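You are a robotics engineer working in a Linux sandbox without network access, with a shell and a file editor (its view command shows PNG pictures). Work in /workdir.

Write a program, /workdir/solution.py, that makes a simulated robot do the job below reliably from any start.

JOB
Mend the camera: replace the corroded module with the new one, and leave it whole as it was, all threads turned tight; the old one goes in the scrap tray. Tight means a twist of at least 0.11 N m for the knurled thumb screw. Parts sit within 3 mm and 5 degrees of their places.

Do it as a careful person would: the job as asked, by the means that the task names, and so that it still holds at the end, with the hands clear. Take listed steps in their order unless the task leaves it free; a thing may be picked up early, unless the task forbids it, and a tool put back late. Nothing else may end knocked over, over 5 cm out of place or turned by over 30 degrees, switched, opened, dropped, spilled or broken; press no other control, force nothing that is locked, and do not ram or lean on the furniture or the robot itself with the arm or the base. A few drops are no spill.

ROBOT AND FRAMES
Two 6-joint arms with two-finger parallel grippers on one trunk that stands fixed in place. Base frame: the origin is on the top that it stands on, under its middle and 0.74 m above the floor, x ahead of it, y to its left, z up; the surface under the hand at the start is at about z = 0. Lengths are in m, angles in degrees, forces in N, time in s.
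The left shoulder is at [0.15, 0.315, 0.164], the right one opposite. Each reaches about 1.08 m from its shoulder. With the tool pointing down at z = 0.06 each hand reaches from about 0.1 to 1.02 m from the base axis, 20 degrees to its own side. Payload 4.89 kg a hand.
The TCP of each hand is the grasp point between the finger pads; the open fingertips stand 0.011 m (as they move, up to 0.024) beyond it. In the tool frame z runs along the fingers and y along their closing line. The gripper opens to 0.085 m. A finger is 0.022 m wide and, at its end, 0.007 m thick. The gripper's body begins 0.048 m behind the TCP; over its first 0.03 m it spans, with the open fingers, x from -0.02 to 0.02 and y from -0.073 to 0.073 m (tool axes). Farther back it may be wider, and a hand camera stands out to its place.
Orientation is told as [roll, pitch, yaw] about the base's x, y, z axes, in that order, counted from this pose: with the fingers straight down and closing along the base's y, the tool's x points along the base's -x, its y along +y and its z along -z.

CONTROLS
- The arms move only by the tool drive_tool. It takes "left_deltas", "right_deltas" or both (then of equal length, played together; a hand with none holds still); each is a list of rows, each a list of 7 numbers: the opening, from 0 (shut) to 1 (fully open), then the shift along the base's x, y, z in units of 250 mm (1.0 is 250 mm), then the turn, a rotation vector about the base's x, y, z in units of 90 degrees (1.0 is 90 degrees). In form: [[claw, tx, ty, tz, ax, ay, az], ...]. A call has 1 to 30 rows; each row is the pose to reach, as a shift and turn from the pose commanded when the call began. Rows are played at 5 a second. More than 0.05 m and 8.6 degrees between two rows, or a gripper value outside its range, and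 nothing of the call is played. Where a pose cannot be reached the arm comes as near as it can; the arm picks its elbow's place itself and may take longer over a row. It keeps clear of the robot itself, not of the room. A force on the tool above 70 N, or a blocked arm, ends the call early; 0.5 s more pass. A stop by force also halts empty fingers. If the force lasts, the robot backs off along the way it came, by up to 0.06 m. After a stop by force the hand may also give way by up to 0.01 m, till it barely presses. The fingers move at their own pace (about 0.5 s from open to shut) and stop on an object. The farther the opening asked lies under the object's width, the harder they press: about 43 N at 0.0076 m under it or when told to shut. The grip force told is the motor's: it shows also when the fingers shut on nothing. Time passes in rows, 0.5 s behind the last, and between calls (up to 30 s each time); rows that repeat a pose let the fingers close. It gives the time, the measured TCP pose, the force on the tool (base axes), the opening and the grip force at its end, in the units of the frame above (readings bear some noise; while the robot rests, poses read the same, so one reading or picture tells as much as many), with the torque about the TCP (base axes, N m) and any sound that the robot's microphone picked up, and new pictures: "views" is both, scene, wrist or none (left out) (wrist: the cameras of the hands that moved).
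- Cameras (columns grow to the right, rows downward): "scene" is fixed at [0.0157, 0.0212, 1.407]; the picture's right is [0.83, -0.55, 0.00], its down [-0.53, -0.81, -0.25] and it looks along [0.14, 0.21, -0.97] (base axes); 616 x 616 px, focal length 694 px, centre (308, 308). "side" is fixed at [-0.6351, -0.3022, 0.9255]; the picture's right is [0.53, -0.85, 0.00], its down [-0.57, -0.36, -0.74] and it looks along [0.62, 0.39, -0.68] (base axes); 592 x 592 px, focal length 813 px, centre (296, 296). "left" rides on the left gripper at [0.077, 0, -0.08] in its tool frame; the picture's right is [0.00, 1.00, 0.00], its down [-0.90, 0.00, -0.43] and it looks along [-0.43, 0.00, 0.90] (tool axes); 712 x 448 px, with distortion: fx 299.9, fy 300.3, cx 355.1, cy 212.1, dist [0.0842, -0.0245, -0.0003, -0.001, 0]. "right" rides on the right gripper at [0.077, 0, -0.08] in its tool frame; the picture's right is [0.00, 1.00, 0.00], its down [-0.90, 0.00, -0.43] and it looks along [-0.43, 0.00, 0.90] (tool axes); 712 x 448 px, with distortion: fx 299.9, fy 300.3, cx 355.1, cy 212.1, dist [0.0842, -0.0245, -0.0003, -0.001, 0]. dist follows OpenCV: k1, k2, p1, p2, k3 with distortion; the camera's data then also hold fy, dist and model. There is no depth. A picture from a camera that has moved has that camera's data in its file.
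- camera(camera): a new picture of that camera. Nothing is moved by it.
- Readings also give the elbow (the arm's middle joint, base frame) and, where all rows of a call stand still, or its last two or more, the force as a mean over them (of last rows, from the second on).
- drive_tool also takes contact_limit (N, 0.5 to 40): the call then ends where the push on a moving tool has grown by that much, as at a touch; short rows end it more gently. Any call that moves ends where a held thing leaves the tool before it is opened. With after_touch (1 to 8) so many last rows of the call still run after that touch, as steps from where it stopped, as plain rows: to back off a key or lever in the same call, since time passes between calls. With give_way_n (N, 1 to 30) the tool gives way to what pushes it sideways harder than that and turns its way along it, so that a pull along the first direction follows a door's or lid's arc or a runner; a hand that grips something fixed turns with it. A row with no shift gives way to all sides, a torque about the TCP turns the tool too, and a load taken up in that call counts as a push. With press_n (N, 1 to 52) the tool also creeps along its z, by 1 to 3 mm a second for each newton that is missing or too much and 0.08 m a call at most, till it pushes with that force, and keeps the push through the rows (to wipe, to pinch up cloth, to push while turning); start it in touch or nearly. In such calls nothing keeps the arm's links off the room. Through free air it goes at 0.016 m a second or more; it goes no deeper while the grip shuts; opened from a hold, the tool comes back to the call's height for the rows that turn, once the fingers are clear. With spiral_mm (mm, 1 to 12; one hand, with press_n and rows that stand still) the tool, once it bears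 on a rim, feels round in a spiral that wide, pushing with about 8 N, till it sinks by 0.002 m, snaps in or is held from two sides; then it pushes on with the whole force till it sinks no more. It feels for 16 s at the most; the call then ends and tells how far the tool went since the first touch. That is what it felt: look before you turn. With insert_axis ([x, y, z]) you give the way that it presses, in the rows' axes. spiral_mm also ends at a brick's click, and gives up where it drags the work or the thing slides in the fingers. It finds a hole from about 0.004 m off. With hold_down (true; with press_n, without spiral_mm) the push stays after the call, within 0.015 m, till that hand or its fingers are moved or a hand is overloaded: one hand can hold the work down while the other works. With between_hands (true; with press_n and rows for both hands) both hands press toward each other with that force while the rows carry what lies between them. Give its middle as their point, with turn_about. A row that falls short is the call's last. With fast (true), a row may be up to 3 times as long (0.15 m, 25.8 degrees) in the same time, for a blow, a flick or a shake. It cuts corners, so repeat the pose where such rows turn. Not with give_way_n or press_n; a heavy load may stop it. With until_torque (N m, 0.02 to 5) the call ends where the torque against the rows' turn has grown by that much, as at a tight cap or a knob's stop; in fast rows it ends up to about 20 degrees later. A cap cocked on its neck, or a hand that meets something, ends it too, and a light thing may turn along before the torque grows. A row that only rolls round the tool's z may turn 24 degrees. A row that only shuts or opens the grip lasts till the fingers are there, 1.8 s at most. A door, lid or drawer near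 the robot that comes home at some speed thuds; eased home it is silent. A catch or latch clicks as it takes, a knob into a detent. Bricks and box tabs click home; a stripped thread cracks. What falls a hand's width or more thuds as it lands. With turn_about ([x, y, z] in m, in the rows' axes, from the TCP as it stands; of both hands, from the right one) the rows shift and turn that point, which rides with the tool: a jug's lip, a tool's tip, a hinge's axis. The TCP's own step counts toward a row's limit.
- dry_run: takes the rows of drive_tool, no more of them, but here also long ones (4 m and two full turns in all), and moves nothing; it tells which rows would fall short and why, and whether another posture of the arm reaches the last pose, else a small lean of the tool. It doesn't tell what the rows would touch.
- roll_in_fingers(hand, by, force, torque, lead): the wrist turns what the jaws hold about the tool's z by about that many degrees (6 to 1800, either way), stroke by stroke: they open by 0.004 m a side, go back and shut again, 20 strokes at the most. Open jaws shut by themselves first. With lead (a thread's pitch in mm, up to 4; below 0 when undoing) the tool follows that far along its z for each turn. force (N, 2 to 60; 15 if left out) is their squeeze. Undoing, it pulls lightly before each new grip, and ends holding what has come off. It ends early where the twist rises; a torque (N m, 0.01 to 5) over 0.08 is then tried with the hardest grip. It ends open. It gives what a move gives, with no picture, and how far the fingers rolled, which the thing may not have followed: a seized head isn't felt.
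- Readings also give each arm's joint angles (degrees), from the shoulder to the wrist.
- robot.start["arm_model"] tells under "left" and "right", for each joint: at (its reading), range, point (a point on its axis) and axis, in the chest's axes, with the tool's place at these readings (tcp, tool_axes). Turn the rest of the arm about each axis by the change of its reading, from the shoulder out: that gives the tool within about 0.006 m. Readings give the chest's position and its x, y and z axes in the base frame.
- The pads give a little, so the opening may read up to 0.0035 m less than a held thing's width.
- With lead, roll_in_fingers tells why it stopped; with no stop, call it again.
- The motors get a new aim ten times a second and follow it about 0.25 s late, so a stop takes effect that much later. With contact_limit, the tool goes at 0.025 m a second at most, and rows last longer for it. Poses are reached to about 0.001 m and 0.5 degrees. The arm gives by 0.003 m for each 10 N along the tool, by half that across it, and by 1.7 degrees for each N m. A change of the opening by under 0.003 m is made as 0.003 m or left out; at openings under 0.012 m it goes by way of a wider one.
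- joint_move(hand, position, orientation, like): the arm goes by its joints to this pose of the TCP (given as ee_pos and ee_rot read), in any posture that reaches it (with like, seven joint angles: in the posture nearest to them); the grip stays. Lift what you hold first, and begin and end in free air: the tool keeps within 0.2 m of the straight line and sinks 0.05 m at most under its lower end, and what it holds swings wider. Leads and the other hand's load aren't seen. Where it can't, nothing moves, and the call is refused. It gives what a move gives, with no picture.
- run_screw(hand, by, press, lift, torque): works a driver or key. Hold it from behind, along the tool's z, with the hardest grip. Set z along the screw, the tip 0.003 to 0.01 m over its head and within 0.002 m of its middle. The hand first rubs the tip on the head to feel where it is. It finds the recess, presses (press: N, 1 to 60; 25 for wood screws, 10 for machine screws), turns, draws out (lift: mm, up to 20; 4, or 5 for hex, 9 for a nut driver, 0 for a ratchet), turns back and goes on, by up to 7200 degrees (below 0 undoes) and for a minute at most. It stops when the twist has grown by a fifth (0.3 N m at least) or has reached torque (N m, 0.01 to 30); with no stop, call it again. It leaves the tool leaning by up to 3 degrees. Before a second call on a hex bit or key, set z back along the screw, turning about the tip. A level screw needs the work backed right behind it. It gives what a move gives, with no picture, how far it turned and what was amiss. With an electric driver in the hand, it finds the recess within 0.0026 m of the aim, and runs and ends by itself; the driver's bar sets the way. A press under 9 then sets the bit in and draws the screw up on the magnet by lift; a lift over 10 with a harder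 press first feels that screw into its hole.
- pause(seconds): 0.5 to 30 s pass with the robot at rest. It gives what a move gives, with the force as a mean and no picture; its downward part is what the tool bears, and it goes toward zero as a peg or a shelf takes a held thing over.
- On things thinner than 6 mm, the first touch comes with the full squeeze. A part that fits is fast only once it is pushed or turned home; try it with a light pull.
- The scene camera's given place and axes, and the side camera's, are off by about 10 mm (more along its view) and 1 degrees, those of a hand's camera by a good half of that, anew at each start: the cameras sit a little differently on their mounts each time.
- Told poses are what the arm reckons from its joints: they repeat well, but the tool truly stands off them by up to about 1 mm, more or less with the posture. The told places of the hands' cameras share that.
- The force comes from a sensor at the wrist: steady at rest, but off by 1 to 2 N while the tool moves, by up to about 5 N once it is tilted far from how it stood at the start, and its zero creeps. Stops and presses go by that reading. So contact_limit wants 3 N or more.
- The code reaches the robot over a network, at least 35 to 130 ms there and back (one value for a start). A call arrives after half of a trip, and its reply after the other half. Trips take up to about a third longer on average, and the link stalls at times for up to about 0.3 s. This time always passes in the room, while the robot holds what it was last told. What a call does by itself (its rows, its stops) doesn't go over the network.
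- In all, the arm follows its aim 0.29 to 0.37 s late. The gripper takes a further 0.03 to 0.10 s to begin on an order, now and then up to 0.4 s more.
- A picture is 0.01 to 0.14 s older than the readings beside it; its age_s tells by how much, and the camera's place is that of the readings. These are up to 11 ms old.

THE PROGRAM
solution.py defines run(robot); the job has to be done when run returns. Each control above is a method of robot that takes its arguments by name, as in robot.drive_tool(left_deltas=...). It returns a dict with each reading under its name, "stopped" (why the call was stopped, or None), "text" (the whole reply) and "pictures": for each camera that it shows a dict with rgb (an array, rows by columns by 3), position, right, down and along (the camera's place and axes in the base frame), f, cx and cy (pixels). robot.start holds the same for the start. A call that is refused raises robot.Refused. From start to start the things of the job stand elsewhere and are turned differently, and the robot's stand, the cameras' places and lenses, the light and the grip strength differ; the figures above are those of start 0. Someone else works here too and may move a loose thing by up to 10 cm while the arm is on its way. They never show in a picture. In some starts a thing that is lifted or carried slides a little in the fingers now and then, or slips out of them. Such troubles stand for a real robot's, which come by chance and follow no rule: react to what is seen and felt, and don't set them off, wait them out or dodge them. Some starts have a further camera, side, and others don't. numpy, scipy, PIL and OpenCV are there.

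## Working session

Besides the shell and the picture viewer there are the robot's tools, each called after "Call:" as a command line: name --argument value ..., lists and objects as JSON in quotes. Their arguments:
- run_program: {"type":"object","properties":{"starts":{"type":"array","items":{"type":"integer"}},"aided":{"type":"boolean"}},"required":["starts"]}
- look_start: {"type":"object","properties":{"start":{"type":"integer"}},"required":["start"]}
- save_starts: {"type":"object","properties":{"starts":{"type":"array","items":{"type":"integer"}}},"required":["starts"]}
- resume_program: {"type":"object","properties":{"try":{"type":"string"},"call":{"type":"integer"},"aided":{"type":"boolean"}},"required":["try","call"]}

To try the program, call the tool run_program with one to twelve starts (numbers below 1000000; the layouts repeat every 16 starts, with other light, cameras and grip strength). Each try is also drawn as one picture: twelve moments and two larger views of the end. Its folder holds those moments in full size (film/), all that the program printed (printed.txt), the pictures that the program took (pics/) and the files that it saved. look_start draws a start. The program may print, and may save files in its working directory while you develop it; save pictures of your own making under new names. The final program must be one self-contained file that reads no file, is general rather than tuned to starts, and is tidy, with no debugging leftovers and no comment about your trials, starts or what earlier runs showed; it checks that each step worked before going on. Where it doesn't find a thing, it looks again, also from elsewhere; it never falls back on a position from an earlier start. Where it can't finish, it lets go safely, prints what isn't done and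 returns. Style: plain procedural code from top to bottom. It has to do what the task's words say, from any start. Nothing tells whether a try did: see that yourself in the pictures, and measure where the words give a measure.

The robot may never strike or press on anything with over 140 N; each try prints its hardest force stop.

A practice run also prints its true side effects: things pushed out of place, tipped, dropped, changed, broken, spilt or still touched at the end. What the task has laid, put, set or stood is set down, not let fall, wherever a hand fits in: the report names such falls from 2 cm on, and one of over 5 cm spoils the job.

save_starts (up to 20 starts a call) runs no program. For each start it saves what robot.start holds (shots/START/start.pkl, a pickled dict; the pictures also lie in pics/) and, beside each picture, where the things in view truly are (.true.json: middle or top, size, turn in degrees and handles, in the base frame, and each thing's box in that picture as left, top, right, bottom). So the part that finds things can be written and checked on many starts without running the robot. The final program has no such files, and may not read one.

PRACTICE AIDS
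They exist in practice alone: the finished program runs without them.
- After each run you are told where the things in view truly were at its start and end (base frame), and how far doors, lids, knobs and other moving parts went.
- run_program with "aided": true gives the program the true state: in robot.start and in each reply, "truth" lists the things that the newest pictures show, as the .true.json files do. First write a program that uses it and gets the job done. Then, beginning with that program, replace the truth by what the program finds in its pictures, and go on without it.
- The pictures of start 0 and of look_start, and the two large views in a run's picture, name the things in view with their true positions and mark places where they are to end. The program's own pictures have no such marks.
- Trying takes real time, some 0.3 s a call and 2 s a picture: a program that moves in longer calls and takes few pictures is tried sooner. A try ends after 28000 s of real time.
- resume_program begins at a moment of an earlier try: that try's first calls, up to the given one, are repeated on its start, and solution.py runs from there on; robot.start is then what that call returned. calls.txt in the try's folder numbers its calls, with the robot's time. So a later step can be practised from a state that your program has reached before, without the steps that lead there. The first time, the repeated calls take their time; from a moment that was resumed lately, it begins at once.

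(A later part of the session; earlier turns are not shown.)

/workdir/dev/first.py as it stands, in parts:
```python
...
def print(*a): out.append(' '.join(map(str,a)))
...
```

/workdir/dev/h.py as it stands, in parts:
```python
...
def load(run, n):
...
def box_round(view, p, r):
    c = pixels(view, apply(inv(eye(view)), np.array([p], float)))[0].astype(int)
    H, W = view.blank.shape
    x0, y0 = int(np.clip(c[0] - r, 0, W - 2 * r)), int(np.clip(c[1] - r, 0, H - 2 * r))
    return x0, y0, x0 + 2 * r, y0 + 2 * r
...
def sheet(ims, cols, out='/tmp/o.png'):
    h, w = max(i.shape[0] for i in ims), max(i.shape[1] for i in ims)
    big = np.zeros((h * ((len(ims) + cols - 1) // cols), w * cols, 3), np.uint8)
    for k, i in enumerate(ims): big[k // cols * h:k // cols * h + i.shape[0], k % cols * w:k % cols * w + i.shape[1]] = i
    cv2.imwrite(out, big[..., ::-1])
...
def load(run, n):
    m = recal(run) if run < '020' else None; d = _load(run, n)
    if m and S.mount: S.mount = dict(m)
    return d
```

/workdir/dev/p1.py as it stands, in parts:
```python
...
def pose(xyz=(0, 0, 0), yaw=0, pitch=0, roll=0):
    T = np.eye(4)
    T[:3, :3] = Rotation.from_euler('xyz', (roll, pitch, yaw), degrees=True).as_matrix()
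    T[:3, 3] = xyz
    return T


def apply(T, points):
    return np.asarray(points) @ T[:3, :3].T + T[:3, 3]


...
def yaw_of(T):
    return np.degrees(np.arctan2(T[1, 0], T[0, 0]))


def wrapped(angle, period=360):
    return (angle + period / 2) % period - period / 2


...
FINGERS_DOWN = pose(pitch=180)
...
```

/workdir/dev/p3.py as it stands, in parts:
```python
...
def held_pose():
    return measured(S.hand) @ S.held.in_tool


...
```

Call:
run_program --starts '[200,201,202,203,204,205,206,207,208,209,210,211]' --aided false

```text
start 200: the program ran to its end; ended at 897 s after 418 calls; force stops 0; side effects: none; picture: runs/058_start200/film.png
truly, at the start (base frame, m): infrared lamp ring middle [0.19, -0.235, 0.053], turned -45.0 degrees; lens shroud middle [0.19, -0.235, 0.046], turned -45.0 degrees; dome cover middle [0.19, -0.235, 0.062], turned -45.0 degrees; new module middle [0.162, -0.467, 0.015], turned 56.0 degrees; knurled thumb screw middle [0.146, -0.191, 0.043], turned -45.0 degrees; knurled thumb screw middle [0.233, -0.279, 0.043], turned -45.0 degrees; corroded module middle [0.19, -0.235, 0.045], turned -45.0 degrees; scrap top [0.464, -0.325, 0.004], turned -44.0 degrees; leaflet middle [0.448, 0.015, 0.133], turned -61.0 degrees; scrap tray middle [0.464, -0.325, 0.013], turned -44.0 degrees
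truly, at the end (base frame, m): infrared lamp ring middle [0.19, -0.235, 0.053], turned -45.0 degrees; lens shroud middle [0.189, -0.235, 0.046], turned -44.0 degrees; dome cover middle [0.189, -0.235, 0.062], turned -45.0 degrees; new module middle [0.19, -0.235, 0.045], turned 135.0 degrees; knurled thumb screw middle [0.146, -0.191, 0.043], turned 88.0 degrees; knurled thumb screw middle [0.233, -0.279, 0.043], turned 78.0 degrees; corroded module middle [0.465, -0.324, 0.025], turned -75.0 degrees; scrap top [0.464, -0.325, 0.004], turned -44.0 degrees; scrap tray middle [0.464, -0.325, 0.013], turned -44.0 degrees; leaflet middle [0.448, 0.015, 0.133], turned -61.0 degrees
Done: find the camera
Done: find the new module
Done: find the tray
Done: take off the left thumb screw
Done: take off the right thumb screw
Done: take off the cover
Done: take off the shroud
Done: take off the ring
Done: scrap the old module
Done: fit the new module
Done: fit the ring
Done: fit the shroud
Done: fit the cover
Done: fit the left thumb screw
Done: fit the right thumb screw
The right thumb screw is tightened to 0.20 N m.
Done: tighten the right thumb screw
The left thumb screw is tightened to 0.22 N m.
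Done: tighten the left thumb screw
Done: see that the old module is still in the tray
The camera is mended.

start 201: the program ran to its end; ended at 1284 s after 637 calls; force stops 0; side effects: none; picture: runs/058_start201/film.png
truly, at the start (base frame, m): infrared lamp ring middle [0.225, -0.27, 0.053], turned -45.0 degrees; lens shroud middle [0.225, -0.27, 0.046], turned -45.0 degrees; dome cover middle [0.225, -0.27, 0.062], turned -45.0 degrees; new module middle [0.331, -0.218, 0.015], turned -75.0 degrees; knurled thumb screw middle [0.181, -0.226, 0.043], turned -45.0 degrees; knurled thumb screw middle [0.269, -0.314, 0.043], turned -45.0 degrees; corroded module middle [0.225, -0.27, 0.045], turned -45.0 degrees; scrap top [0.462, -0.384, 0.004], turned 38.0 degrees; leaflet middle [0.398, -0.024, 0.133], turned -49.0 degrees; scrap tray middle [0.462, -0.384, 0.013], turned 38.0 degrees
truly, at the end (base frame, m): infrared lamp ring middle [0.225, -0.27, 0.053], turned -45.0 degrees; lens shroud middle [0.225, -0.27, 0.046], turned -45.0 degrees; dome cover middle [0.225, -0.27, 0.062], turned -45.0 degrees; new module middle [0.225, -0.27, 0.045], turned 135.0 degrees; knurled thumb screw middle [0.181, -0.226, 0.043], turned 84.0 degrees; knurled thumb screw middle [0.269, -0.314, 0.043], turned -175.0 degrees; corroded module middle [0.46, -0.383, 0.025], turned 72.0 degrees; scrap top [0.462, -0.385, 0.004], turned 38.0 degrees; scrap tray middle [0.462, -0.385, 0.013], turned 38.0 degrees; leaflet middle [0.398, -0.024, 0.133], turned -49.0 degrees
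Done: find the camera
Done: find the new module
Done: find the tray
Done: take off the left thumb screw
Done: take off the right thumb screw
Done: take off the cover
Done: take off the shroud
Done: take off the ring
Mishap: the old module slipped out of the fingers
Mishap: the right arm was held up on its way
Done: scrap the old module
Done: fit the new module
Done: fit the ring
Done: fit the shroud
Done: fit the cover
Mishap: the left thumb screw does not go into its place
Done: fit the left thumb screw
Mishap: the right thumb screw slipped out of the fingers
Done: fit the right thumb screw
The right thumb screw is tightened to 0.19 N m.
Done: tighten the right thumb screw
The left thumb screw is tightened to 0.17 N m.
Done: tighten the left thumb screw
Done: see that the old module is still in the tray
The camera is mended.

start 202: the program ran to its end; ended at 1032 s after 461 calls; force stops 0; side effects: none; picture: runs/058_start202/film.png
truly, at the start (base frame, m): infrared lamp ring middle [0.225, -0.27, 0.053], turned -45.0 degrees; lens shroud middle [0.225, -0.27, 0.046], turned -45.0 degrees; dome cover middle [0.225, -0.27, 0.062], turned -45.0 degrees; new module middle [0.233, -0.421, 0.015], turned 122.0 degrees; knurled thumb screw middle [0.181, -0.226, 0.043], turned -45.0 degrees; knurled thumb screw middle [0.269, -0.314, 0.043], turned -45.0 degrees; corroded module middle [0.225, -0.27, 0.045], turned -45.0 degrees; scrap top [0.445, -0.367, 0.004], turned -24.0 degrees; leaflet middle [0.315, 0.007, 0.133], turned -54.0 degrees; scrap tray middle [0.445, -0.367, 0.013], turned -24.0 degrees
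truly, at the end (base frame, m): infrared lamp ring middle [0.225, -0.27, 0.053], turned -45.0 degrees; lens shroud middle [0.225, -0.27, 0.046], turned -44.0 degrees; dome cover middle [0.225, -0.27, 0.062], turned -45.0 degrees; new module middle [0.225, -0.27, 0.045], turned -45.0 degrees; knurled thumb screw middle [0.181, -0.226, 0.043], turned 100.0 degrees; knurled thumb screw middle [0.269, -0.314, 0.043], turned 91.0 degrees; corroded module middle [0.445, -0.369, 0.025], turned -105.0 degrees; scrap top [0.445, -0.367, 0.004], turned -24.0 degrees; scrap tray middle [0.445, -0.367, 0.013], turned -24.0 degrees; leaflet middle [0.315, 0.007, 0.133], turned -54.0 degrees
Done: find the camera
Done: find the new module
Done: find the tray
Done: take off the left thumb screw
Done: take off the right thumb screw
Done: take off the cover
Done: take off the shroud
Done: take off the ring
Done: scrap the old module
Done: fit the new module
Done: fit the ring
Mishap: the fingers missed the shroud
Done: fit the shroud
Done: fit the cover
Done: fit the left thumb screw
Done: fit the right thumb screw
The right thumb screw is tightened to 0.19 N m.
Done: tighten the right thumb screw
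The left thumb screw is tightened to 0.20 N m.
Done: tighten the left thumb screw
Done: see that the old module is still in the tray
The camera is mended.

start 203: the program ran to its end; ended at 1043 s after 467 calls; force stops 0; side effects: none; picture: runs/058_start203/film.png
truly, at the start (base frame, m): infrared lamp ring middle [0.225, 0.27, 0.053], turned -135.0 degrees; lens shroud middle [0.225, 0.27, 0.046], turned -135.0 degrees; dome cover middle [0.225, 0.27, 0.062], turned -135.0 degrees; new module middle [0.102, 0.094, 0.015], turned 134.0 degrees; knurled thumb screw middle [0.269, 0.314, 0.043], turned -135.0 degrees; knurled thumb screw middle [0.181, 0.226, 0.043], turned -135.0 degrees; corroded module middle [0.225, 0.27, 0.045], turned -135.0 degrees; scrap top [0.182, -0.032, 0.004], turned -156.0 degrees; leaflet middle [0.524, 0.203, 0.133], turned -118.0 degrees; scrap tray middle [0.182, -0.032, 0.013], turned -156.0 degrees
truly, at the end (base frame, m): infrared lamp ring middle [0.225, 0.27, 0.053], turned -135.0 degrees; lens shroud middle [0.225, 0.27, 0.046], turned -135.0 degrees; dome cover middle [0.225, 0.27, 0.062], turned -135.0 degrees; new module middle [0.225, 0.27, 0.045], turned 45.0 degrees; knurled thumb screw middle [0.269, 0.314, 0.043], turned -5.0 degrees; knurled thumb screw middle [0.181, 0.226, 0.043], turned 19.0 degrees; corroded module middle [0.182, -0.033, 0.025], turned -165.0 degrees; scrap top [0.182, -0.032, 0.004], turned -156.0 degrees; scrap tray middle [0.182, -0.032, 0.013], turned -156.0 degrees; leaflet middle [0.524, 0.203, 0.133], turned -118.0 degrees
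Done: find the camera
Done: find the new module
Done: find the tray
Done: take off the left thumb screw
Done: take off the right thumb screw
Done: take off the cover
Done: take off the shroud
Done: take off the ring
Done: scrap the old module
Done: fit the new module
Done: fit the ring
Done: fit the shroud
Done: fit the cover
Done: fit the left thumb screw
Done: fit the right thumb screw
The right thumb screw is tightened to 0.18 N m.
Done: tighten the right thumb screw
The left thumb screw is tightened to 0.17 N m.
Done: tighten the left thumb screw
Done: see that the old module is still in the tray
The camera is mended.

start 204: the program ran to its end; ended at 1123 s after 570 calls; force stops 0; side effects: none; picture: runs/058_start204/film.png
truly, at the start (base frame, m): infrared lamp ring middle [0.225, 0.27, 0.053], turned -135.0 degrees; lens shroud middle [0.225, 0.27, 0.046], turned -135.0 degrees; dome cover middle [0.225, 0.27, 0.062], turned -135.0 degrees; new module middle [0.224, 0.431, 0.015], turned 75.0 degrees; knurled thumb screw middle [0.269, 0.314, 0.043], turned -135.0 degrees; knurled thumb screw middle [0.181, 0.226, 0.043], turned -135.0 degrees; corroded module middle [0.225, 0.27, 0.045], turned -135.0 degrees; scrap top [0.142, 0.04, 0.004], turned -36.0 degrees; leaflet middle [0.536, 0.087, 0.133], turned -129.0 degrees; scrap tray middle [0.142, 0.04, 0.013], turned -36.0 degrees
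truly, at the end (base frame, m): infrared lamp ring middle [0.225, 0.271, 0.053], turned -135.0 degrees; lens shroud middle [0.226, 0.27, 0.046], turned -148.0 degrees; dome cover middle [0.224, 0.27, 0.062], turned -135.0 degrees; new module middle [0.225, 0.27, 0.045], turned -135.0 degrees; knurled thumb screw middle [0.269, 0.314, 0.043], turned -5.0 degrees; knurled thumb screw middle [0.181, 0.226, 0.043], turned 14.0 degrees; corroded module middle [0.142, 0.04, 0.025], turned -135.0 degrees; scrap top [0.142, 0.04, 0.004], turned -36.0 degrees; scrap tray middle [0.142, 0.04, 0.013], turned -36.0 degrees; leaflet middle [0.536, 0.087, 0.133], turned -129.0 degrees
Done: find the camera
Done: find the new module
Done: find the tray
Done: take off the left thumb screw
Done: take off the right thumb screw
Done: take off the cover
Done: take off the shroud
Done: take off the ring
Done: scrap the old module
Mishap: the fingers missed the new module
Done: fit the new module
Done: fit the ring
Done: fit the shroud
Mishap: the cover does not go into its place
Done: fit the cover
Done: fit the left thumb screw
Done: fit the right thumb screw
The right thumb screw is tightened to 0.20 N m.
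Done: tighten the right thumb screw
The left thumb screw is tightened to 0.20 N m.
Done: tighten the left thumb screw
Done: see that the old module is still in the tray
The camera is mended.

start 205: the program ran to its end; ended at 998 s after 434 calls; force stops 0; side effects: none; picture: runs/058_start205/film.png
truly, at the start (base frame, m): infrared lamp ring middle [0.225, 0.27, 0.053], turned -135.0 degrees; lens shroud middle [0.225, 0.27, 0.046], turned -135.0 degrees; dome cover middle [0.225, 0.27, 0.062], turned -135.0 degrees; new module middle [0.026, 0.268, 0.015], turned -101.0 degrees; knurled thumb screw middle [0.269, 0.314, 0.043], turned -135.0 degrees; knurled thumb screw middle [0.181, 0.226, 0.043], turned -135.0 degrees; corroded module middle [0.225, 0.27, 0.045], turned -135.0 degrees; scrap top [0.128, 0.077, 0.004], turned -142.0 degrees; leaflet middle [0.439, 0.094, 0.133], turned -127.0 degrees; scrap tray middle [0.128, 0.077, 0.013], turned -142.0 degrees
truly, at the end (base frame, m): infrared lamp ring middle [0.225, 0.27, 0.053], turned -135.0 degrees; lens shroud middle [0.225, 0.27, 0.046], turned -135.0 degrees; dome cover middle [0.225, 0.27, 0.062], turned -135.0 degrees; new module middle [0.225, 0.27, 0.045], turned -135.0 degrees; knurled thumb screw middle [0.269, 0.314, 0.043], turned -1.0 degrees; knurled thumb screw middle [0.181, 0.226, 0.043], turned 24.0 degrees; corroded module middle [0.13, 0.078, 0.025], turned -165.0 degrees; scrap top [0.129, 0.077, 0.004], turned -142.0 degrees; scrap tray middle [0.129, 0.077, 0.013], turned -142.0 degrees; leaflet middle [0.439, 0.094, 0.133], turned -127.0 degrees
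Done: find the camera
Done: find the new module
Done: find the tray
Done: take off the left thumb screw
Done: take off the right thumb screw
Done: take off the cover
Done: take off the shroud
Done: take off the ring
Done: scrap the old module
Done: fit the new module
Done: fit the ring
Done: fit the shroud
Done: fit the cover
Done: fit the left thumb screw
Done: fit the right thumb screw
The right thumb screw is tightened to 0.17 N m.
Done: tighten the right thumb screw
The left thumb screw is tightened to 0.16 N m.
Done: tighten the left thumb screw
Done: see that the old module is still in the tray
The camera is mended.

start 206: the program ran to its end; ended at 1016 s after 442 calls; force stops 0; side effects: none; picture: runs/058_start206/film.png
truly, at the start (base frame, m): infrared lamp ring middle [0.19, -0.235, 0.053], turned -45.0 degrees; lens shroud middle [0.19, -0.235, 0.046], turned -45.0 degrees; dome cover middle [0.19, -0.235, 0.062], turned -45.0 degrees; new module middle [0.259, -0.35, 0.017], turned 115.0 degrees; knurled thumb screw middle [0.146, -0.191, 0.043], turned -45.0 degrees; knurled thumb screw middle [0.233, -0.279, 0.043], turned -45.0 degrees; corroded module middle [0.19, -0.235, 0.045], turned -45.0 degrees; scrap top [0.401, -0.342, 0.004], turned -44.0 degrees; leaflet middle [0.405, 0.018, 0.133], turned -51.0 degrees; scrap tray middle [0.401, -0.342, 0.013], turned -44.0 degrees
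truly, at the end (base frame, m): infrared lamp ring middle [0.189, -0.235, 0.053], turned -45.0 degrees; lens shroud middle [0.19, -0.235, 0.046], turned -44.0 degrees; dome cover middle [0.189, -0.235, 0.062], turned -45.0 degrees; new module middle [0.19, -0.235, 0.045], turned -45.0 degrees; knurled thumb screw middle [0.146, -0.191, 0.043], turned 84.0 degrees; knurled thumb screw middle [0.233, -0.279, 0.043], turned 79.0 degrees; corroded module middle [0.402, -0.341, 0.025], turned -105.0 degrees; scrap top [0.401, -0.342, 0.004], turned -44.0 degrees; scrap tray middle [0.401, -0.342, 0.013], turned -44.0 degrees; leaflet middle [0.405, 0.018, 0.133], turned -51.0 degrees
Done: find the camera
Done: find the new module
Done: find the tray
Done: take off the left thumb screw
Done: take off the right thumb screw
Done: take off the cover
Done: take off the shroud
Done: take off the ring
Done: scrap the old module
Done: fit the new module
Done: fit the ring
Done: fit the shroud
Done: fit the cover
Done: fit the left thumb screw
Done: fit the right thumb screw
The right thumb screw is tightened to 0.16 N m.
Done: tighten the right thumb screw
The left thumb screw is tightened to 0.20 N m.
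Done: tighten the left thumb screw
Done: see that the old module is still in the tray
The camera is mended.

start 207: the program ran to its end; ended at 1113 s after 516 calls; force stops 0; side effects: none; picture: runs/058_start207/film.png
truly, at the start (base frame, m): infrared lamp ring middle [0.032, -0.15, 0.053], turned 90.0 degrees; lens shroud middle [0.032, -0.15, 0.046], turned 90.0 degrees; dome cover middle [0.032, -0.15, 0.062], turned 90.0 degrees; new module middle [-0.063, 0.101, 0.015], turned 125.0 degrees; knurled thumb screw middle [0.032, -0.212, 0.043], turned 90.0 degrees; knurled thumb screw middle [0.032, -0.088, 0.043], turned 90.0 degrees; corroded module middle [0.032, -0.15, 0.045], turned 90.0 degrees; scrap top [0.206, -0.02, 0.004], turned 63.0 degrees
truly, at the end (base frame, m): infrared lamp ring middle [0.033, -0.15, 0.053], turned 91.0 degrees; lens shroud middle [0.032, -0.15, 0.046], turned 90.0 degrees; dome cover middle [0.032, -0.15, 0.062], turned 90.0 degrees; new module middle [0.032, -0.15, 0.045], turned -90.0 degrees; knurled thumb screw middle [0.032, -0.212, 0.043], turned -171.0 degrees; knurled thumb screw middle [0.032, -0.088, 0.043], turned -74.0 degrees; corroded module middle [0.208, -0.019, 0.025], turned 60.0 degrees; scrap top [0.207, -0.02, 0.004], turned 63.0 degrees; scrap tray middle [0.207, -0.02, 0.013], turned 63.0 degrees
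Done: find the camera
Done: find the new module
Done: find the tray
Done: take off the left thumb screw
Done: take off the right thumb screw
Done: take off the cover
Done: take off the shroud
Done: take off the ring
Done: scrap the old module
Done: fit the new module
Mishap: the fingers missed the ring
Done: fit the ring
Done: fit the shroud
Done: fit the cover
Done: fit the left thumb screw
Done: fit the right thumb screw
The right thumb screw is tightened to 0.17 N m.
Done: tighten the right thumb screw
The left thumb screw is tightened to 0.16 N m.
Done: tighten the left thumb screw
Done: see that the old module is still in the tray
The camera is mended.

start 208: the program ran to its end; ended at 954 s after 436 calls; force stops 0; side effects: none; picture: runs/058_start208/film.png
truly, at the start (base frame, m): infrared lamp ring middle [0.154, 0.199, 0.053], turned -135.0 degrees; lens shroud middle [0.154, 0.199, 0.046], turned -135.0 degrees; dome cover middle [0.154, 0.199, 0.062], turned -135.0 degrees; new module middle [0.107, 0.282, 0.015], turned -72.0 degrees; knurled thumb screw middle [0.198, 0.243, 0.043], turned -135.0 degrees; knurled thumb screw middle [0.11, 0.156, 0.043], turned -135.0 degrees; corroded module middle [0.154, 0.199, 0.045], turned -135.0 degrees; scrap top [0.06, -0.107, 0.004], turned -136.0 degrees; leaflet middle [0.41, -0.006, 0.133], turned -128.0 degrees
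truly, at the end (base frame, m): infrared lamp ring middle [0.154, 0.199, 0.053], turned -135.0 degrees; lens shroud middle [0.154, 0.2, 0.046], turned -134.0 degrees; dome cover middle [0.154, 0.2, 0.062], turned -135.0 degrees; new module middle [0.154, 0.2, 0.045], turned -135.0 degrees; knurled thumb screw middle [0.198, 0.243, 0.043], turned 59.0 degrees; knurled thumb screw middle [0.11, 0.156, 0.043], turned 78.0 degrees; corroded module middle [0.06, -0.107, 0.025], turned -75.0 degrees; scrap top [0.06, -0.107, 0.004], turned -136.0 degrees; scrap tray middle [0.06, -0.107, 0.013], turned -136.0 degrees; leaflet middle [0.41, -0.006, 0.133], turned -128.0 degrees
Done: find the camera
Done: find the new module
Done: find the tray
Done: take off the left thumb screw
Done: take off the right thumb screw
Done: take off the cover
Done: take off the shroud
Done: take off the ring
Done: scrap the old module
Done: fit the new module
Done: fit the ring
Done: fit the shroud
Done: fit the cover
Done: fit the left thumb screw
Done: fit the right thumb screw
The right thumb screw is tightened to 0.18 N m.
Done: tighten the right thumb screw
The left thumb screw is tightened to 0.18 N m.
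Done: tighten the left thumb screw
Done: see that the old module is still in the tray
The camera is mended.

start 209: the program ran to its end; ended at 922 s after 413 calls; force stops 0; side effects: none; picture: runs/058_start209/film.png
truly, at the start (base frame, m): infrared lamp ring middle [0.225, -0.27, 0.053], turned -45.0 degrees; lens shroud middle [0.225, -0.27, 0.046], turned -45.0 degrees; dome cover middle [0.225, -0.27, 0.062], turned -45.0 degrees; new module middle [0.35, -0.369, 0.015], turned 146.0 degrees; knurled thumb screw middle [0.181, -0.226, 0.043], turned -45.0 degrees; knurled thumb screw middle [0.269, -0.314, 0.043], turned -45.0 degrees; corroded module middle [0.225, -0.27, 0.045], turned -45.0 degrees; scrap top [0.53, -0.409, 0.004], turned -83.0 degrees; leaflet middle [0.457, -0.058, 0.133], turned -44.0 degrees; scrap tray middle [0.53, -0.409, 0.013], turned -83.0 degrees
truly, at the end (base frame, m): infrared lamp ring middle [0.225, -0.27, 0.053], turned -45.0 degrees; lens shroud middle [0.225, -0.27, 0.046], turned -37.0 degrees; dome cover middle [0.225, -0.27, 0.062], turned -45.0 degrees; new module middle [0.225, -0.27, 0.045], turned 135.0 degrees; knurled thumb screw middle [0.181, -0.226, 0.043], turned 70.0 degrees; knurled thumb screw middle [0.269, -0.314, 0.043], turned 93.0 degrees; corroded module middle [0.53, -0.409, 0.025], turned -15.0 degrees; scrap top [0.53, -0.409, 0.004], turned -83.0 degrees; scrap tray middle [0.53, -0.409, 0.013], turned -83.0 degrees; leaflet middle [0.457, -0.058, 0.133], turned -44.0 degrees
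Done: find the camera
Done: find the new module
Done: find the tray
Done: take off the left thumb screw
Done: take off the right thumb screw
Done: take off the cover
Done: take off the shroud
Done: take off the ring
Done: scrap the old module
Done: fit the new module
Done: fit the ring
Done: fit the shroud
Done: fit the cover
Done: fit the left thumb screw
Done: fit the right thumb screw
The right thumb screw is tightened to 0.18 N m.
Done: tighten the right thumb screw
The left thumb screw is tightened to 0.18 N m.
Done: tighten the left thumb screw
Done: see that the old module is still in the tray
The camera is mended.

start 210: the program ran to its end; ended at 1190 s after 543 calls; force stops 0; side effects: none; picture: runs/058_start210/film.png
truly, at the start (base frame, m): infrared lamp ring middle [0.118, 0.2, 0.053], turned -90.0 degrees; lens shroud middle [0.118, 0.2, 0.046], turned -90.0 degrees; dome cover middle [0.118, 0.2, 0.062], turned -90.0 degrees; new module middle [-0.049, 0.156, 0.015], turned -163.0 degrees; knurled thumb screw middle [0.118, 0.262, 0.043], turned -90.0 degrees; knurled thumb screw middle [0.118, 0.138, 0.043], turned -90.0 degrees; corroded module middle [0.118, 0.2, 0.045], turned -90.0 degrees; scrap top [0.221, -0.018, 0.004], turned -16.0 degrees; leaflet middle [0.354, 0.315, 0.133], turned -70.0 degrees
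truly, at the end (base frame, m): infrared lamp ring middle [0.118, 0.2, 0.053], turned -90.0 degrees; lens shroud middle [0.118, 0.2, 0.046], turned -89.0 degrees; dome cover middle [0.118, 0.2, 0.062], turned -90.0 degrees; new module middle [0.118, 0.2, 0.045], turned -90.0 degrees; knurled thumb screw middle [0.118, 0.262, 0.043], turned 26.0 degrees; knurled thumb screw middle [0.118, 0.138, 0.043], turned 41.0 degrees; corroded module middle [0.221, -0.018, 0.025], turned -90.0 degrees; scrap top [0.221, -0.018, 0.004], turned -16.0 degrees; scrap tray middle [0.221, -0.018, 0.013], turned -16.0 degrees; leaflet middle [0.354, 0.315, 0.133], turned -70.0 degrees
Done: find the camera
Done: find the new module
Done: find the tray
Done: take off the left thumb screw
Done: take off the right thumb screw
Done: take off the cover
Done: take off the shroud
Done: take off the ring
Done: scrap the old module
Mishap: the new module slipped out of the fingers
Done: fit the new module
Done: fit the ring
Done: fit the shroud
Done: fit the cover
Done: fit the left thumb screw
Done: fit the right thumb screw
The right thumb screw is tightened to 0.22 N m.
Done: tighten the right thumb screw
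The left thumb screw is tightened to 0.17 N m.
Done: tighten the left thumb screw
Done: see that the old module is still in the tray
The camera is mended.

start 211: the program ran to its end; ended at 980 s after 442 calls; force stops 0; side effects: none; picture: runs/058_start211/film.png
truly, at the start (base frame, m): infrared lamp ring middle [0.225, -0.27, 0.053], turned -45.0 degrees; lens shroud middle [0.225, -0.27, 0.046], turned -45.0 degrees; dome cover middle [0.225, -0.27, 0.062], turned -45.0 degrees; new module middle [0.185, -0.408, 0.015], turned -97.0 degrees; knurled thumb screw middle [0.181, -0.226, 0.043], turned -45.0 degrees; knurled thumb screw middle [0.269, -0.314, 0.043], turned -45.0 degrees; corroded module middle [0.225, -0.27, 0.045], turned -45.0 degrees; scrap top [0.517, -0.373, 0.004], turned -78.0 degrees; leaflet middle [0.327, -0.007, 0.133], turned -49.0 degrees
truly, at the end (base frame, m): infrared lamp ring middle [0.225, -0.27, 0.053], turned -45.0 degrees; lens shroud middle [0.225, -0.27, 0.046], turned -45.0 degrees; dome cover middle [0.225, -0.27, 0.062], turned -45.0 degrees; new module middle [0.225, -0.27, 0.045], turned -45.0 degrees; knurled thumb screw middle [0.181, -0.226, 0.043], turned 104.0 degrees; knurled thumb screw middle [0.269, -0.314, 0.043], turned 89.0 degrees; corroded module middle [0.518, -0.372, 0.025], turned -75.0 degrees; scrap top [0.518, -0.373, 0.004], turned -78.0 degrees; scrap tray middle [0.518, -0.373, 0.013], turned -78.0 degrees; leaflet middle [0.327, -0.007, 0.133], turned -49.0 degrees
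Done: find the camera
Done: find the new module
Done: find the tray
Done: take off the left thumb screw
Done: take off the right thumb screw
Done: take off the cover
Done: take off the shroud
Done: take off the ring
Done: scrap the old module
Done: fit the new module
Done: fit the ring
Done: fit the shroud
Done: fit the cover
Done: fit the left thumb screw
Done: fit the right thumb screw
The right thumb screw is tightened to 0.25 N m.
Done: tighten the right thumb screw
The left thumb screw is tightened to 0.19 N m.
Done: tighten the left thumb screw
Done: see that the old module is still in the tray
The camera is mended.
```

View /workdir/runs/058_start204/film.png

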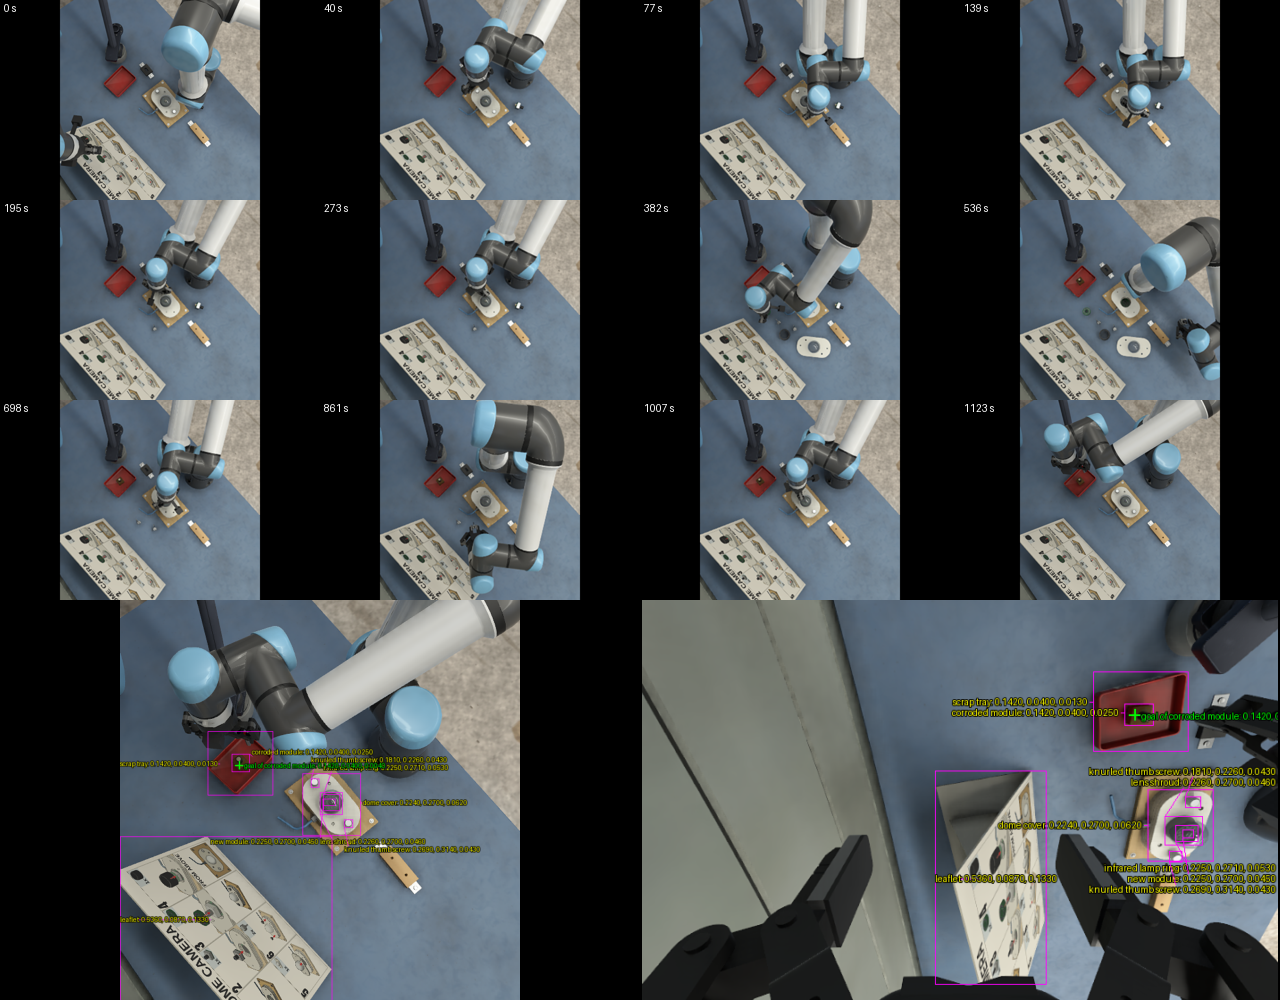

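```bash
cd /workdir; cmp solution.py bak/solution_058.py && echo same; ls runs/058_start201 runs/058_start201/film; ls runs/058_start201/pics | wc -l; head -5 runs/058_start201/calls.txt | cut -c1-300; grep -n -iE "stop|reach|meet|left the|slip" runs/058_start201/calls.txt | cut -c1-260 | head -30
```

```text
same
runs/058_start201:
calls.txt
film
film.png
pics
printed.txt
solution.py

runs/058_start201/film:
00_0s.png
01_47s.png
02_96s.png
03_141s.png
04_199s.png
05_320s.png
06_439s.png
07_651s.png
08_764s.png
09_894s.png
10_1103s.png
11_1284s.png
176
1 2.1 s drive_tool
2 3.6 s drive_tool
3 8.4 s drive_tool
4 10.0 s drive_tool
5 13.1 s drive_tool
```

```bash
cd /workdir; python3 - <<'EOF'
import glob,cv2,numpy as np,json
fs=sorted(glob.glob('runs/058_start201/pics/*.png'))
calls=[l.split() for l in open('runs/058_start201/calls.txt')]
cams=[c for c in calls if c[-1]=='camera']
print(len(fs),len(cams),[f.split('/')[-1] for f in fs[:8]])
fs=[f for f in fs if not f.split('/')[-1].startswith('000')]
ims=[]
for f,c in list(zip(fs,cams))[18:42]:
    im=cv2.resize(cv2.imread(f),(356,224),interpolation=cv2.INTER_AREA); cv2.putText(im,'%s c%s %ss'%(f.split('/')[-1][:9],c[0],c[1]),(3,14),0,0.5,(0,255,255),1); ims.append(im)
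cv2.imwrite('/tmp/o.png',np.vstack([np.hstack(ims[i:i+4]) for i in range(0,24,4)]))
EOF
```

```text
88 84 ['000_left.png', '000_right.png', '000_scene.png', '000_side.png', '007_right.png', '011_right.png', '015_right.png', '018_right.png']
```

View /tmp/o.png

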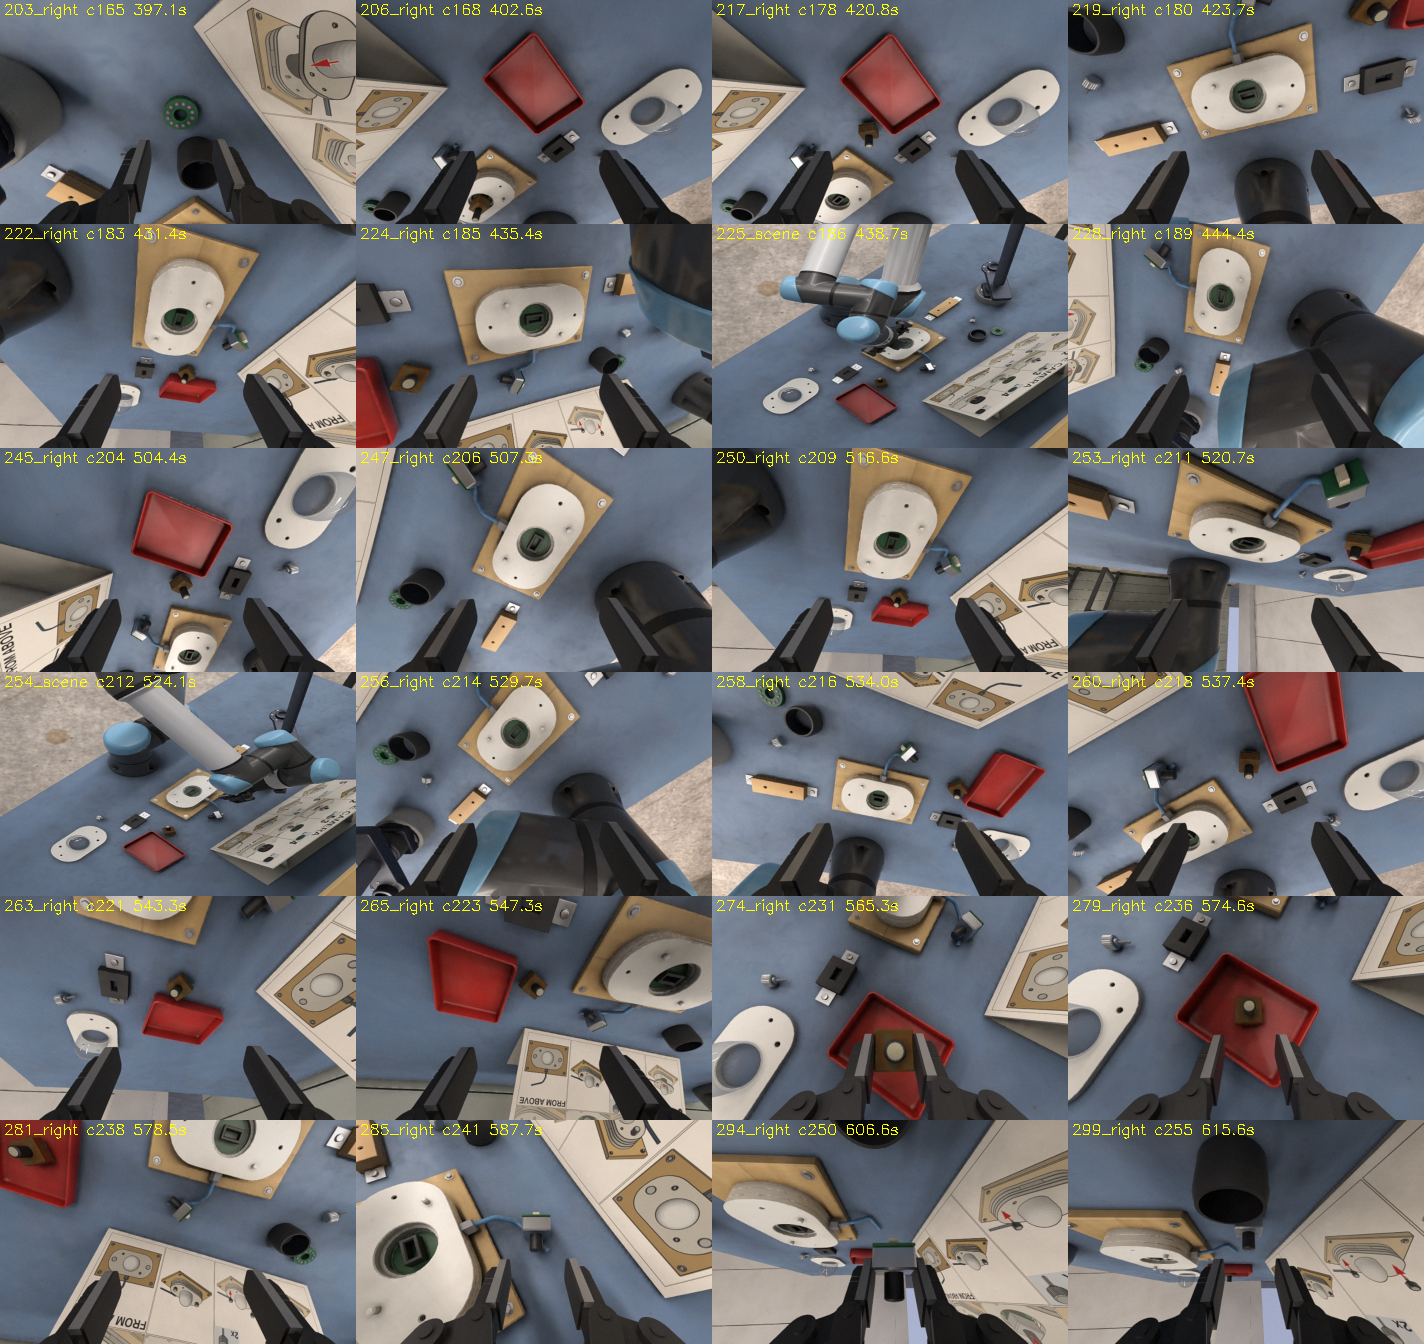

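```bash
cd /workdir; cat > /tmp/spin.py <<'EOF'
exec(open('/workdir/dev/h.py').read())
from collections import Counter
rows=[]
for run in sorted(glob.glob('/workdir/runs/0[45]*_start*')):
    try: L=open(run+'/log.txt').read().split('\n')
    except: continue
    if any('DROP' in l for l in L): continue
    last={}
    for l,nx in zip(L,L[1:]):
        if 'pic v' in l and nx.startswith(('  HOLD ring','  HOLD shroud','  HOLD cover')):
            n=int(l.split('pic v')[1][:3]); name=nx.split()[1]
            try: d=pickle.load(open(run+'/v%03d.pkl'%n,'rb'))
            except: continue
            h=d['S']['held']
            t=[x for x in d['truth'] or [] if name in x['name']]
            if not t or not h or 'grip' not in h: continue
            r=d['S']['reply']; hand=d['S']['hand']; ro,pi,ya=r[hand+'_ee_rot']
            T=pose(r[hand+'_ee_pos'],ya,pi,ro)@FINGERS_DOWN@h['in_tool']
            off=wrapped(t[0]['yaw']-yaw_of(T)); before=0 if h['from_seat'] else last.get(name)
            last[name]=off
            if before is None: continue
            rows.append((run.split('/')[-1],name,h['from_seat'],h['grip'].yaw,h['grip'].lean,wrapped(off-before),t[0]['tilt'],np.round((T[:3,3]+T[:3,2]*{'ring':.005,'shroud':.018,'cover':.0275}[name]-t[0]['centre'])*1000,1),round(h['width']*1000,1)))
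for name in ('ring','shroud','cover'):
    R=[r for r in rows if r[1]==name]
    print(name,len(R),sorted(Counter((r[3]%90) for r in R).items()))
    for r in R:
        if abs(r[5])>2.5: print('  ',r[0],'seat' if r[2] else 'table','grip yaw',r[3],'lean',r[4],'spin %.1f'%r[5],'tilt',r[6],'err',r[7],'w',r[8])
EOF
python3 /tmp/spin.py | head -70
```

```text
ring 47 [(0, 39), (15, 4), (75, 4)]
   053_start163 seat grip yaw 90 lean 0 spin -7.1 tilt 1 err [0.7 0.  0. ] w 37.7
   054_start181 seat grip yaw 0 lean 0 spin -13.1 tilt 0 err [ 0.8 -0.1 -0.5] w 38.1
   055_start185 seat grip yaw 0 lean 0 spin 8.9 tilt 0 err [ 0.4 -0.4 -0.6] w 38.0
   055_start196 seat grip yaw 0 lean 0 spin 6.2 tilt 0 err [-0.3  0.1 -0.6] w 38.1
shroud 49 [(0, 41), (15, 8)]
   054_start179 table grip yaw 0 lean 0 spin -5.3 tilt 0 err [ 0.4 -1.2 -1.1] w 49.9
cover 71 [(0, 71)]
   054_start191 seat grip yaw 0 lean 0 spin 2.9 tilt 0 err [-0.4  0.1  1.9] w 57.9
   054_start191 table grip yaw 0 lean 0 spin -3.0 tilt 0 err [-0.9 -0.4  0.3] w 57.9
```

```bash
cd /workdir; cat > /tmp/shr.py <<'EOF'
exec(open('/workdir/dev/h.py').read())
ims=[]
for run in sorted(glob.glob('/workdir/runs/055_*'))[:8]:
    run=run.split('/')[-1]
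    try: L=open('/workdir/runs/%s/log.txt'%run).read().split('\n')
    except: continue
    for n in [int(l.split('pic v')[1][:3]) for l,nx in zip(L,L[1:]) if 'pic v' in l and nx.startswith('  HOLD shroud')][:2]:
        d=load(run,n); v=d['view']; T=held_pose()
        x0,y0,x1,y1=box_round(v,apply(T,(0,0,0.025)),125)
        im=v.rgb[y0:y1,x0:x1]; top=np.percentile(im[60:200,70:180],92)
        im=(np.clip(im/top,0,1)**0.8*255).astype(np.uint8)
        ims.append(cv2.resize(im,(390,390),interpolation=cv2.INTER_CUBIC))
sheet(ims[:12],4)
EOF
python3 /tmp/shr.py
```

```text
(no output)
```

View /tmp/o.png

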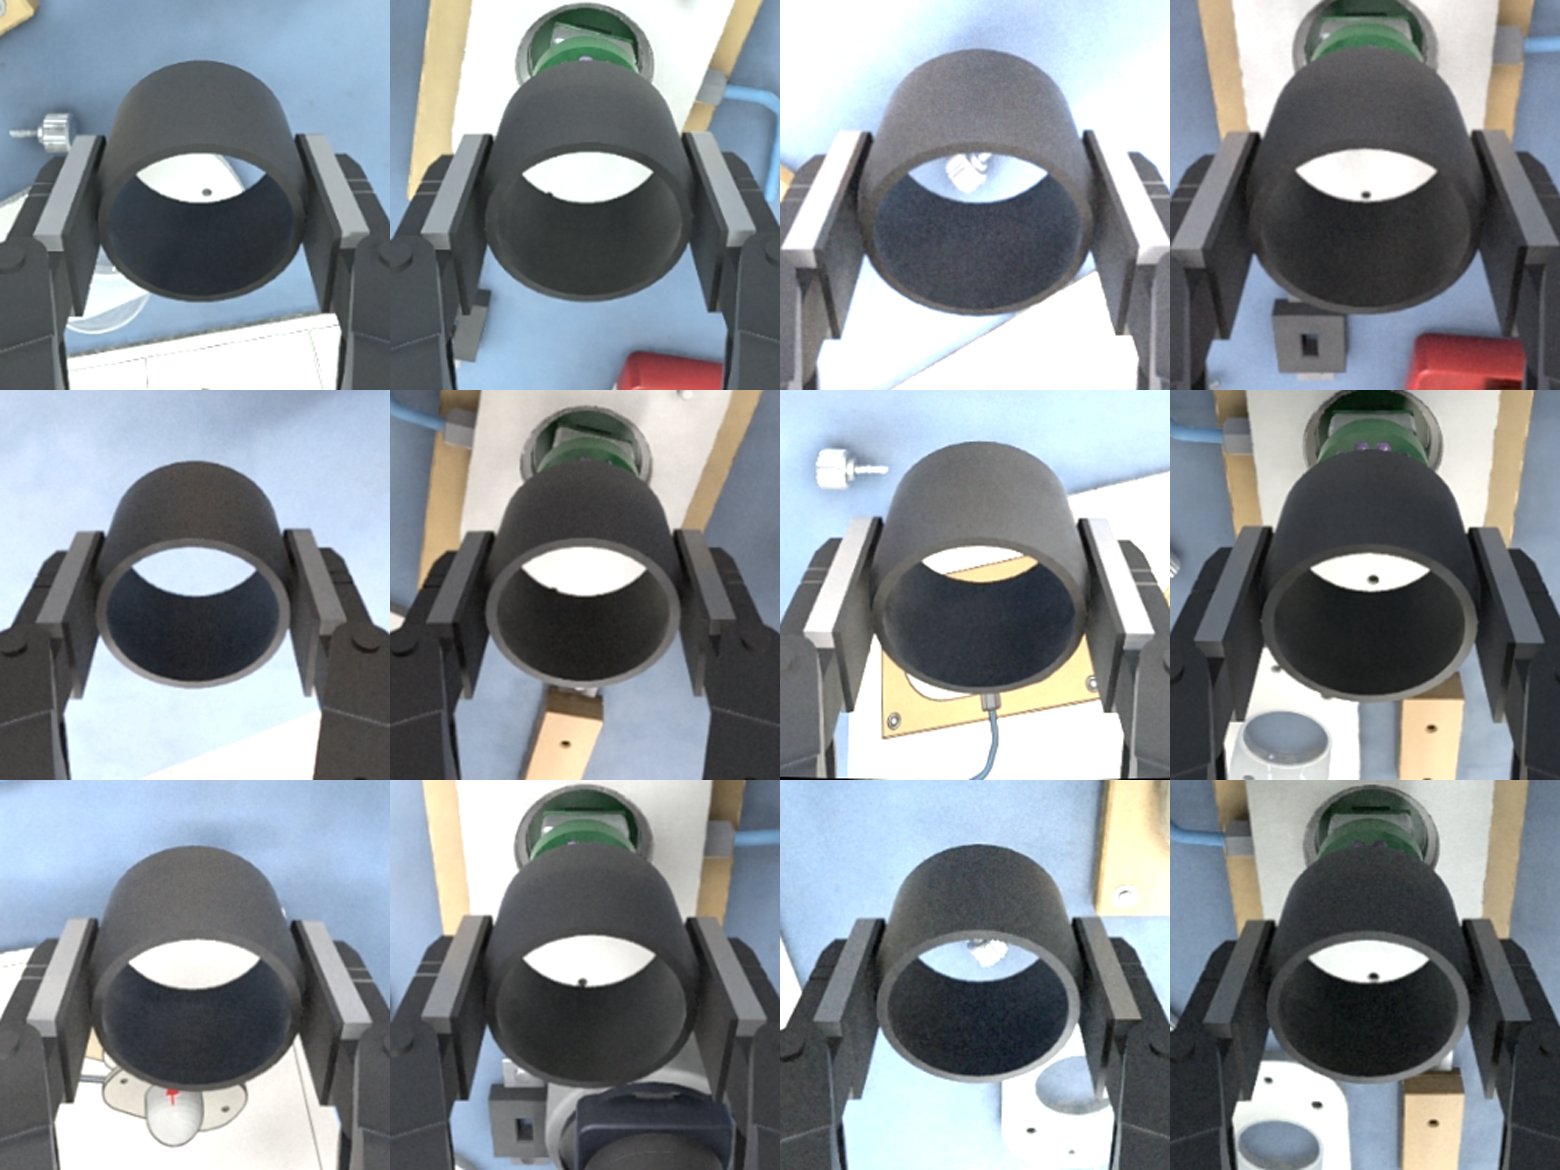

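```bash
cd /workdir; cat > dev/ends.py <<'EOF'
"""ends.py RUN: the camera as the last pictures of each try show it"""
import glob,cv2,numpy as np,sys
ims=[]
for run in sorted(glob.glob('/workdir/runs/%s_start*'%sys.argv[1])):
    f=run+'/film.png'
    im=cv2.imread(f)
    if im is None: continue
    a=im[400:600,1020:1220]; a=cv2.resize(cv2.imread(sorted(glob.glob(run+'/film/*.png'))[-1]),(400,400),interpolation=cv2.INTER_AREA)
    cv2.putText(a,run[-3:],(3,20),0,0.7,(0,255,255),2); ims.append(a)
ims+= [ims[0]*0]*(-len(ims)%4)
cv2.imwrite('/tmp/o.png',np.vstack([np.hstack(ims[i:i+4]) for i in range(0,len(ims),4)]))
EOF
python3 dev/ends.py 058
```

```text
(no output)
```

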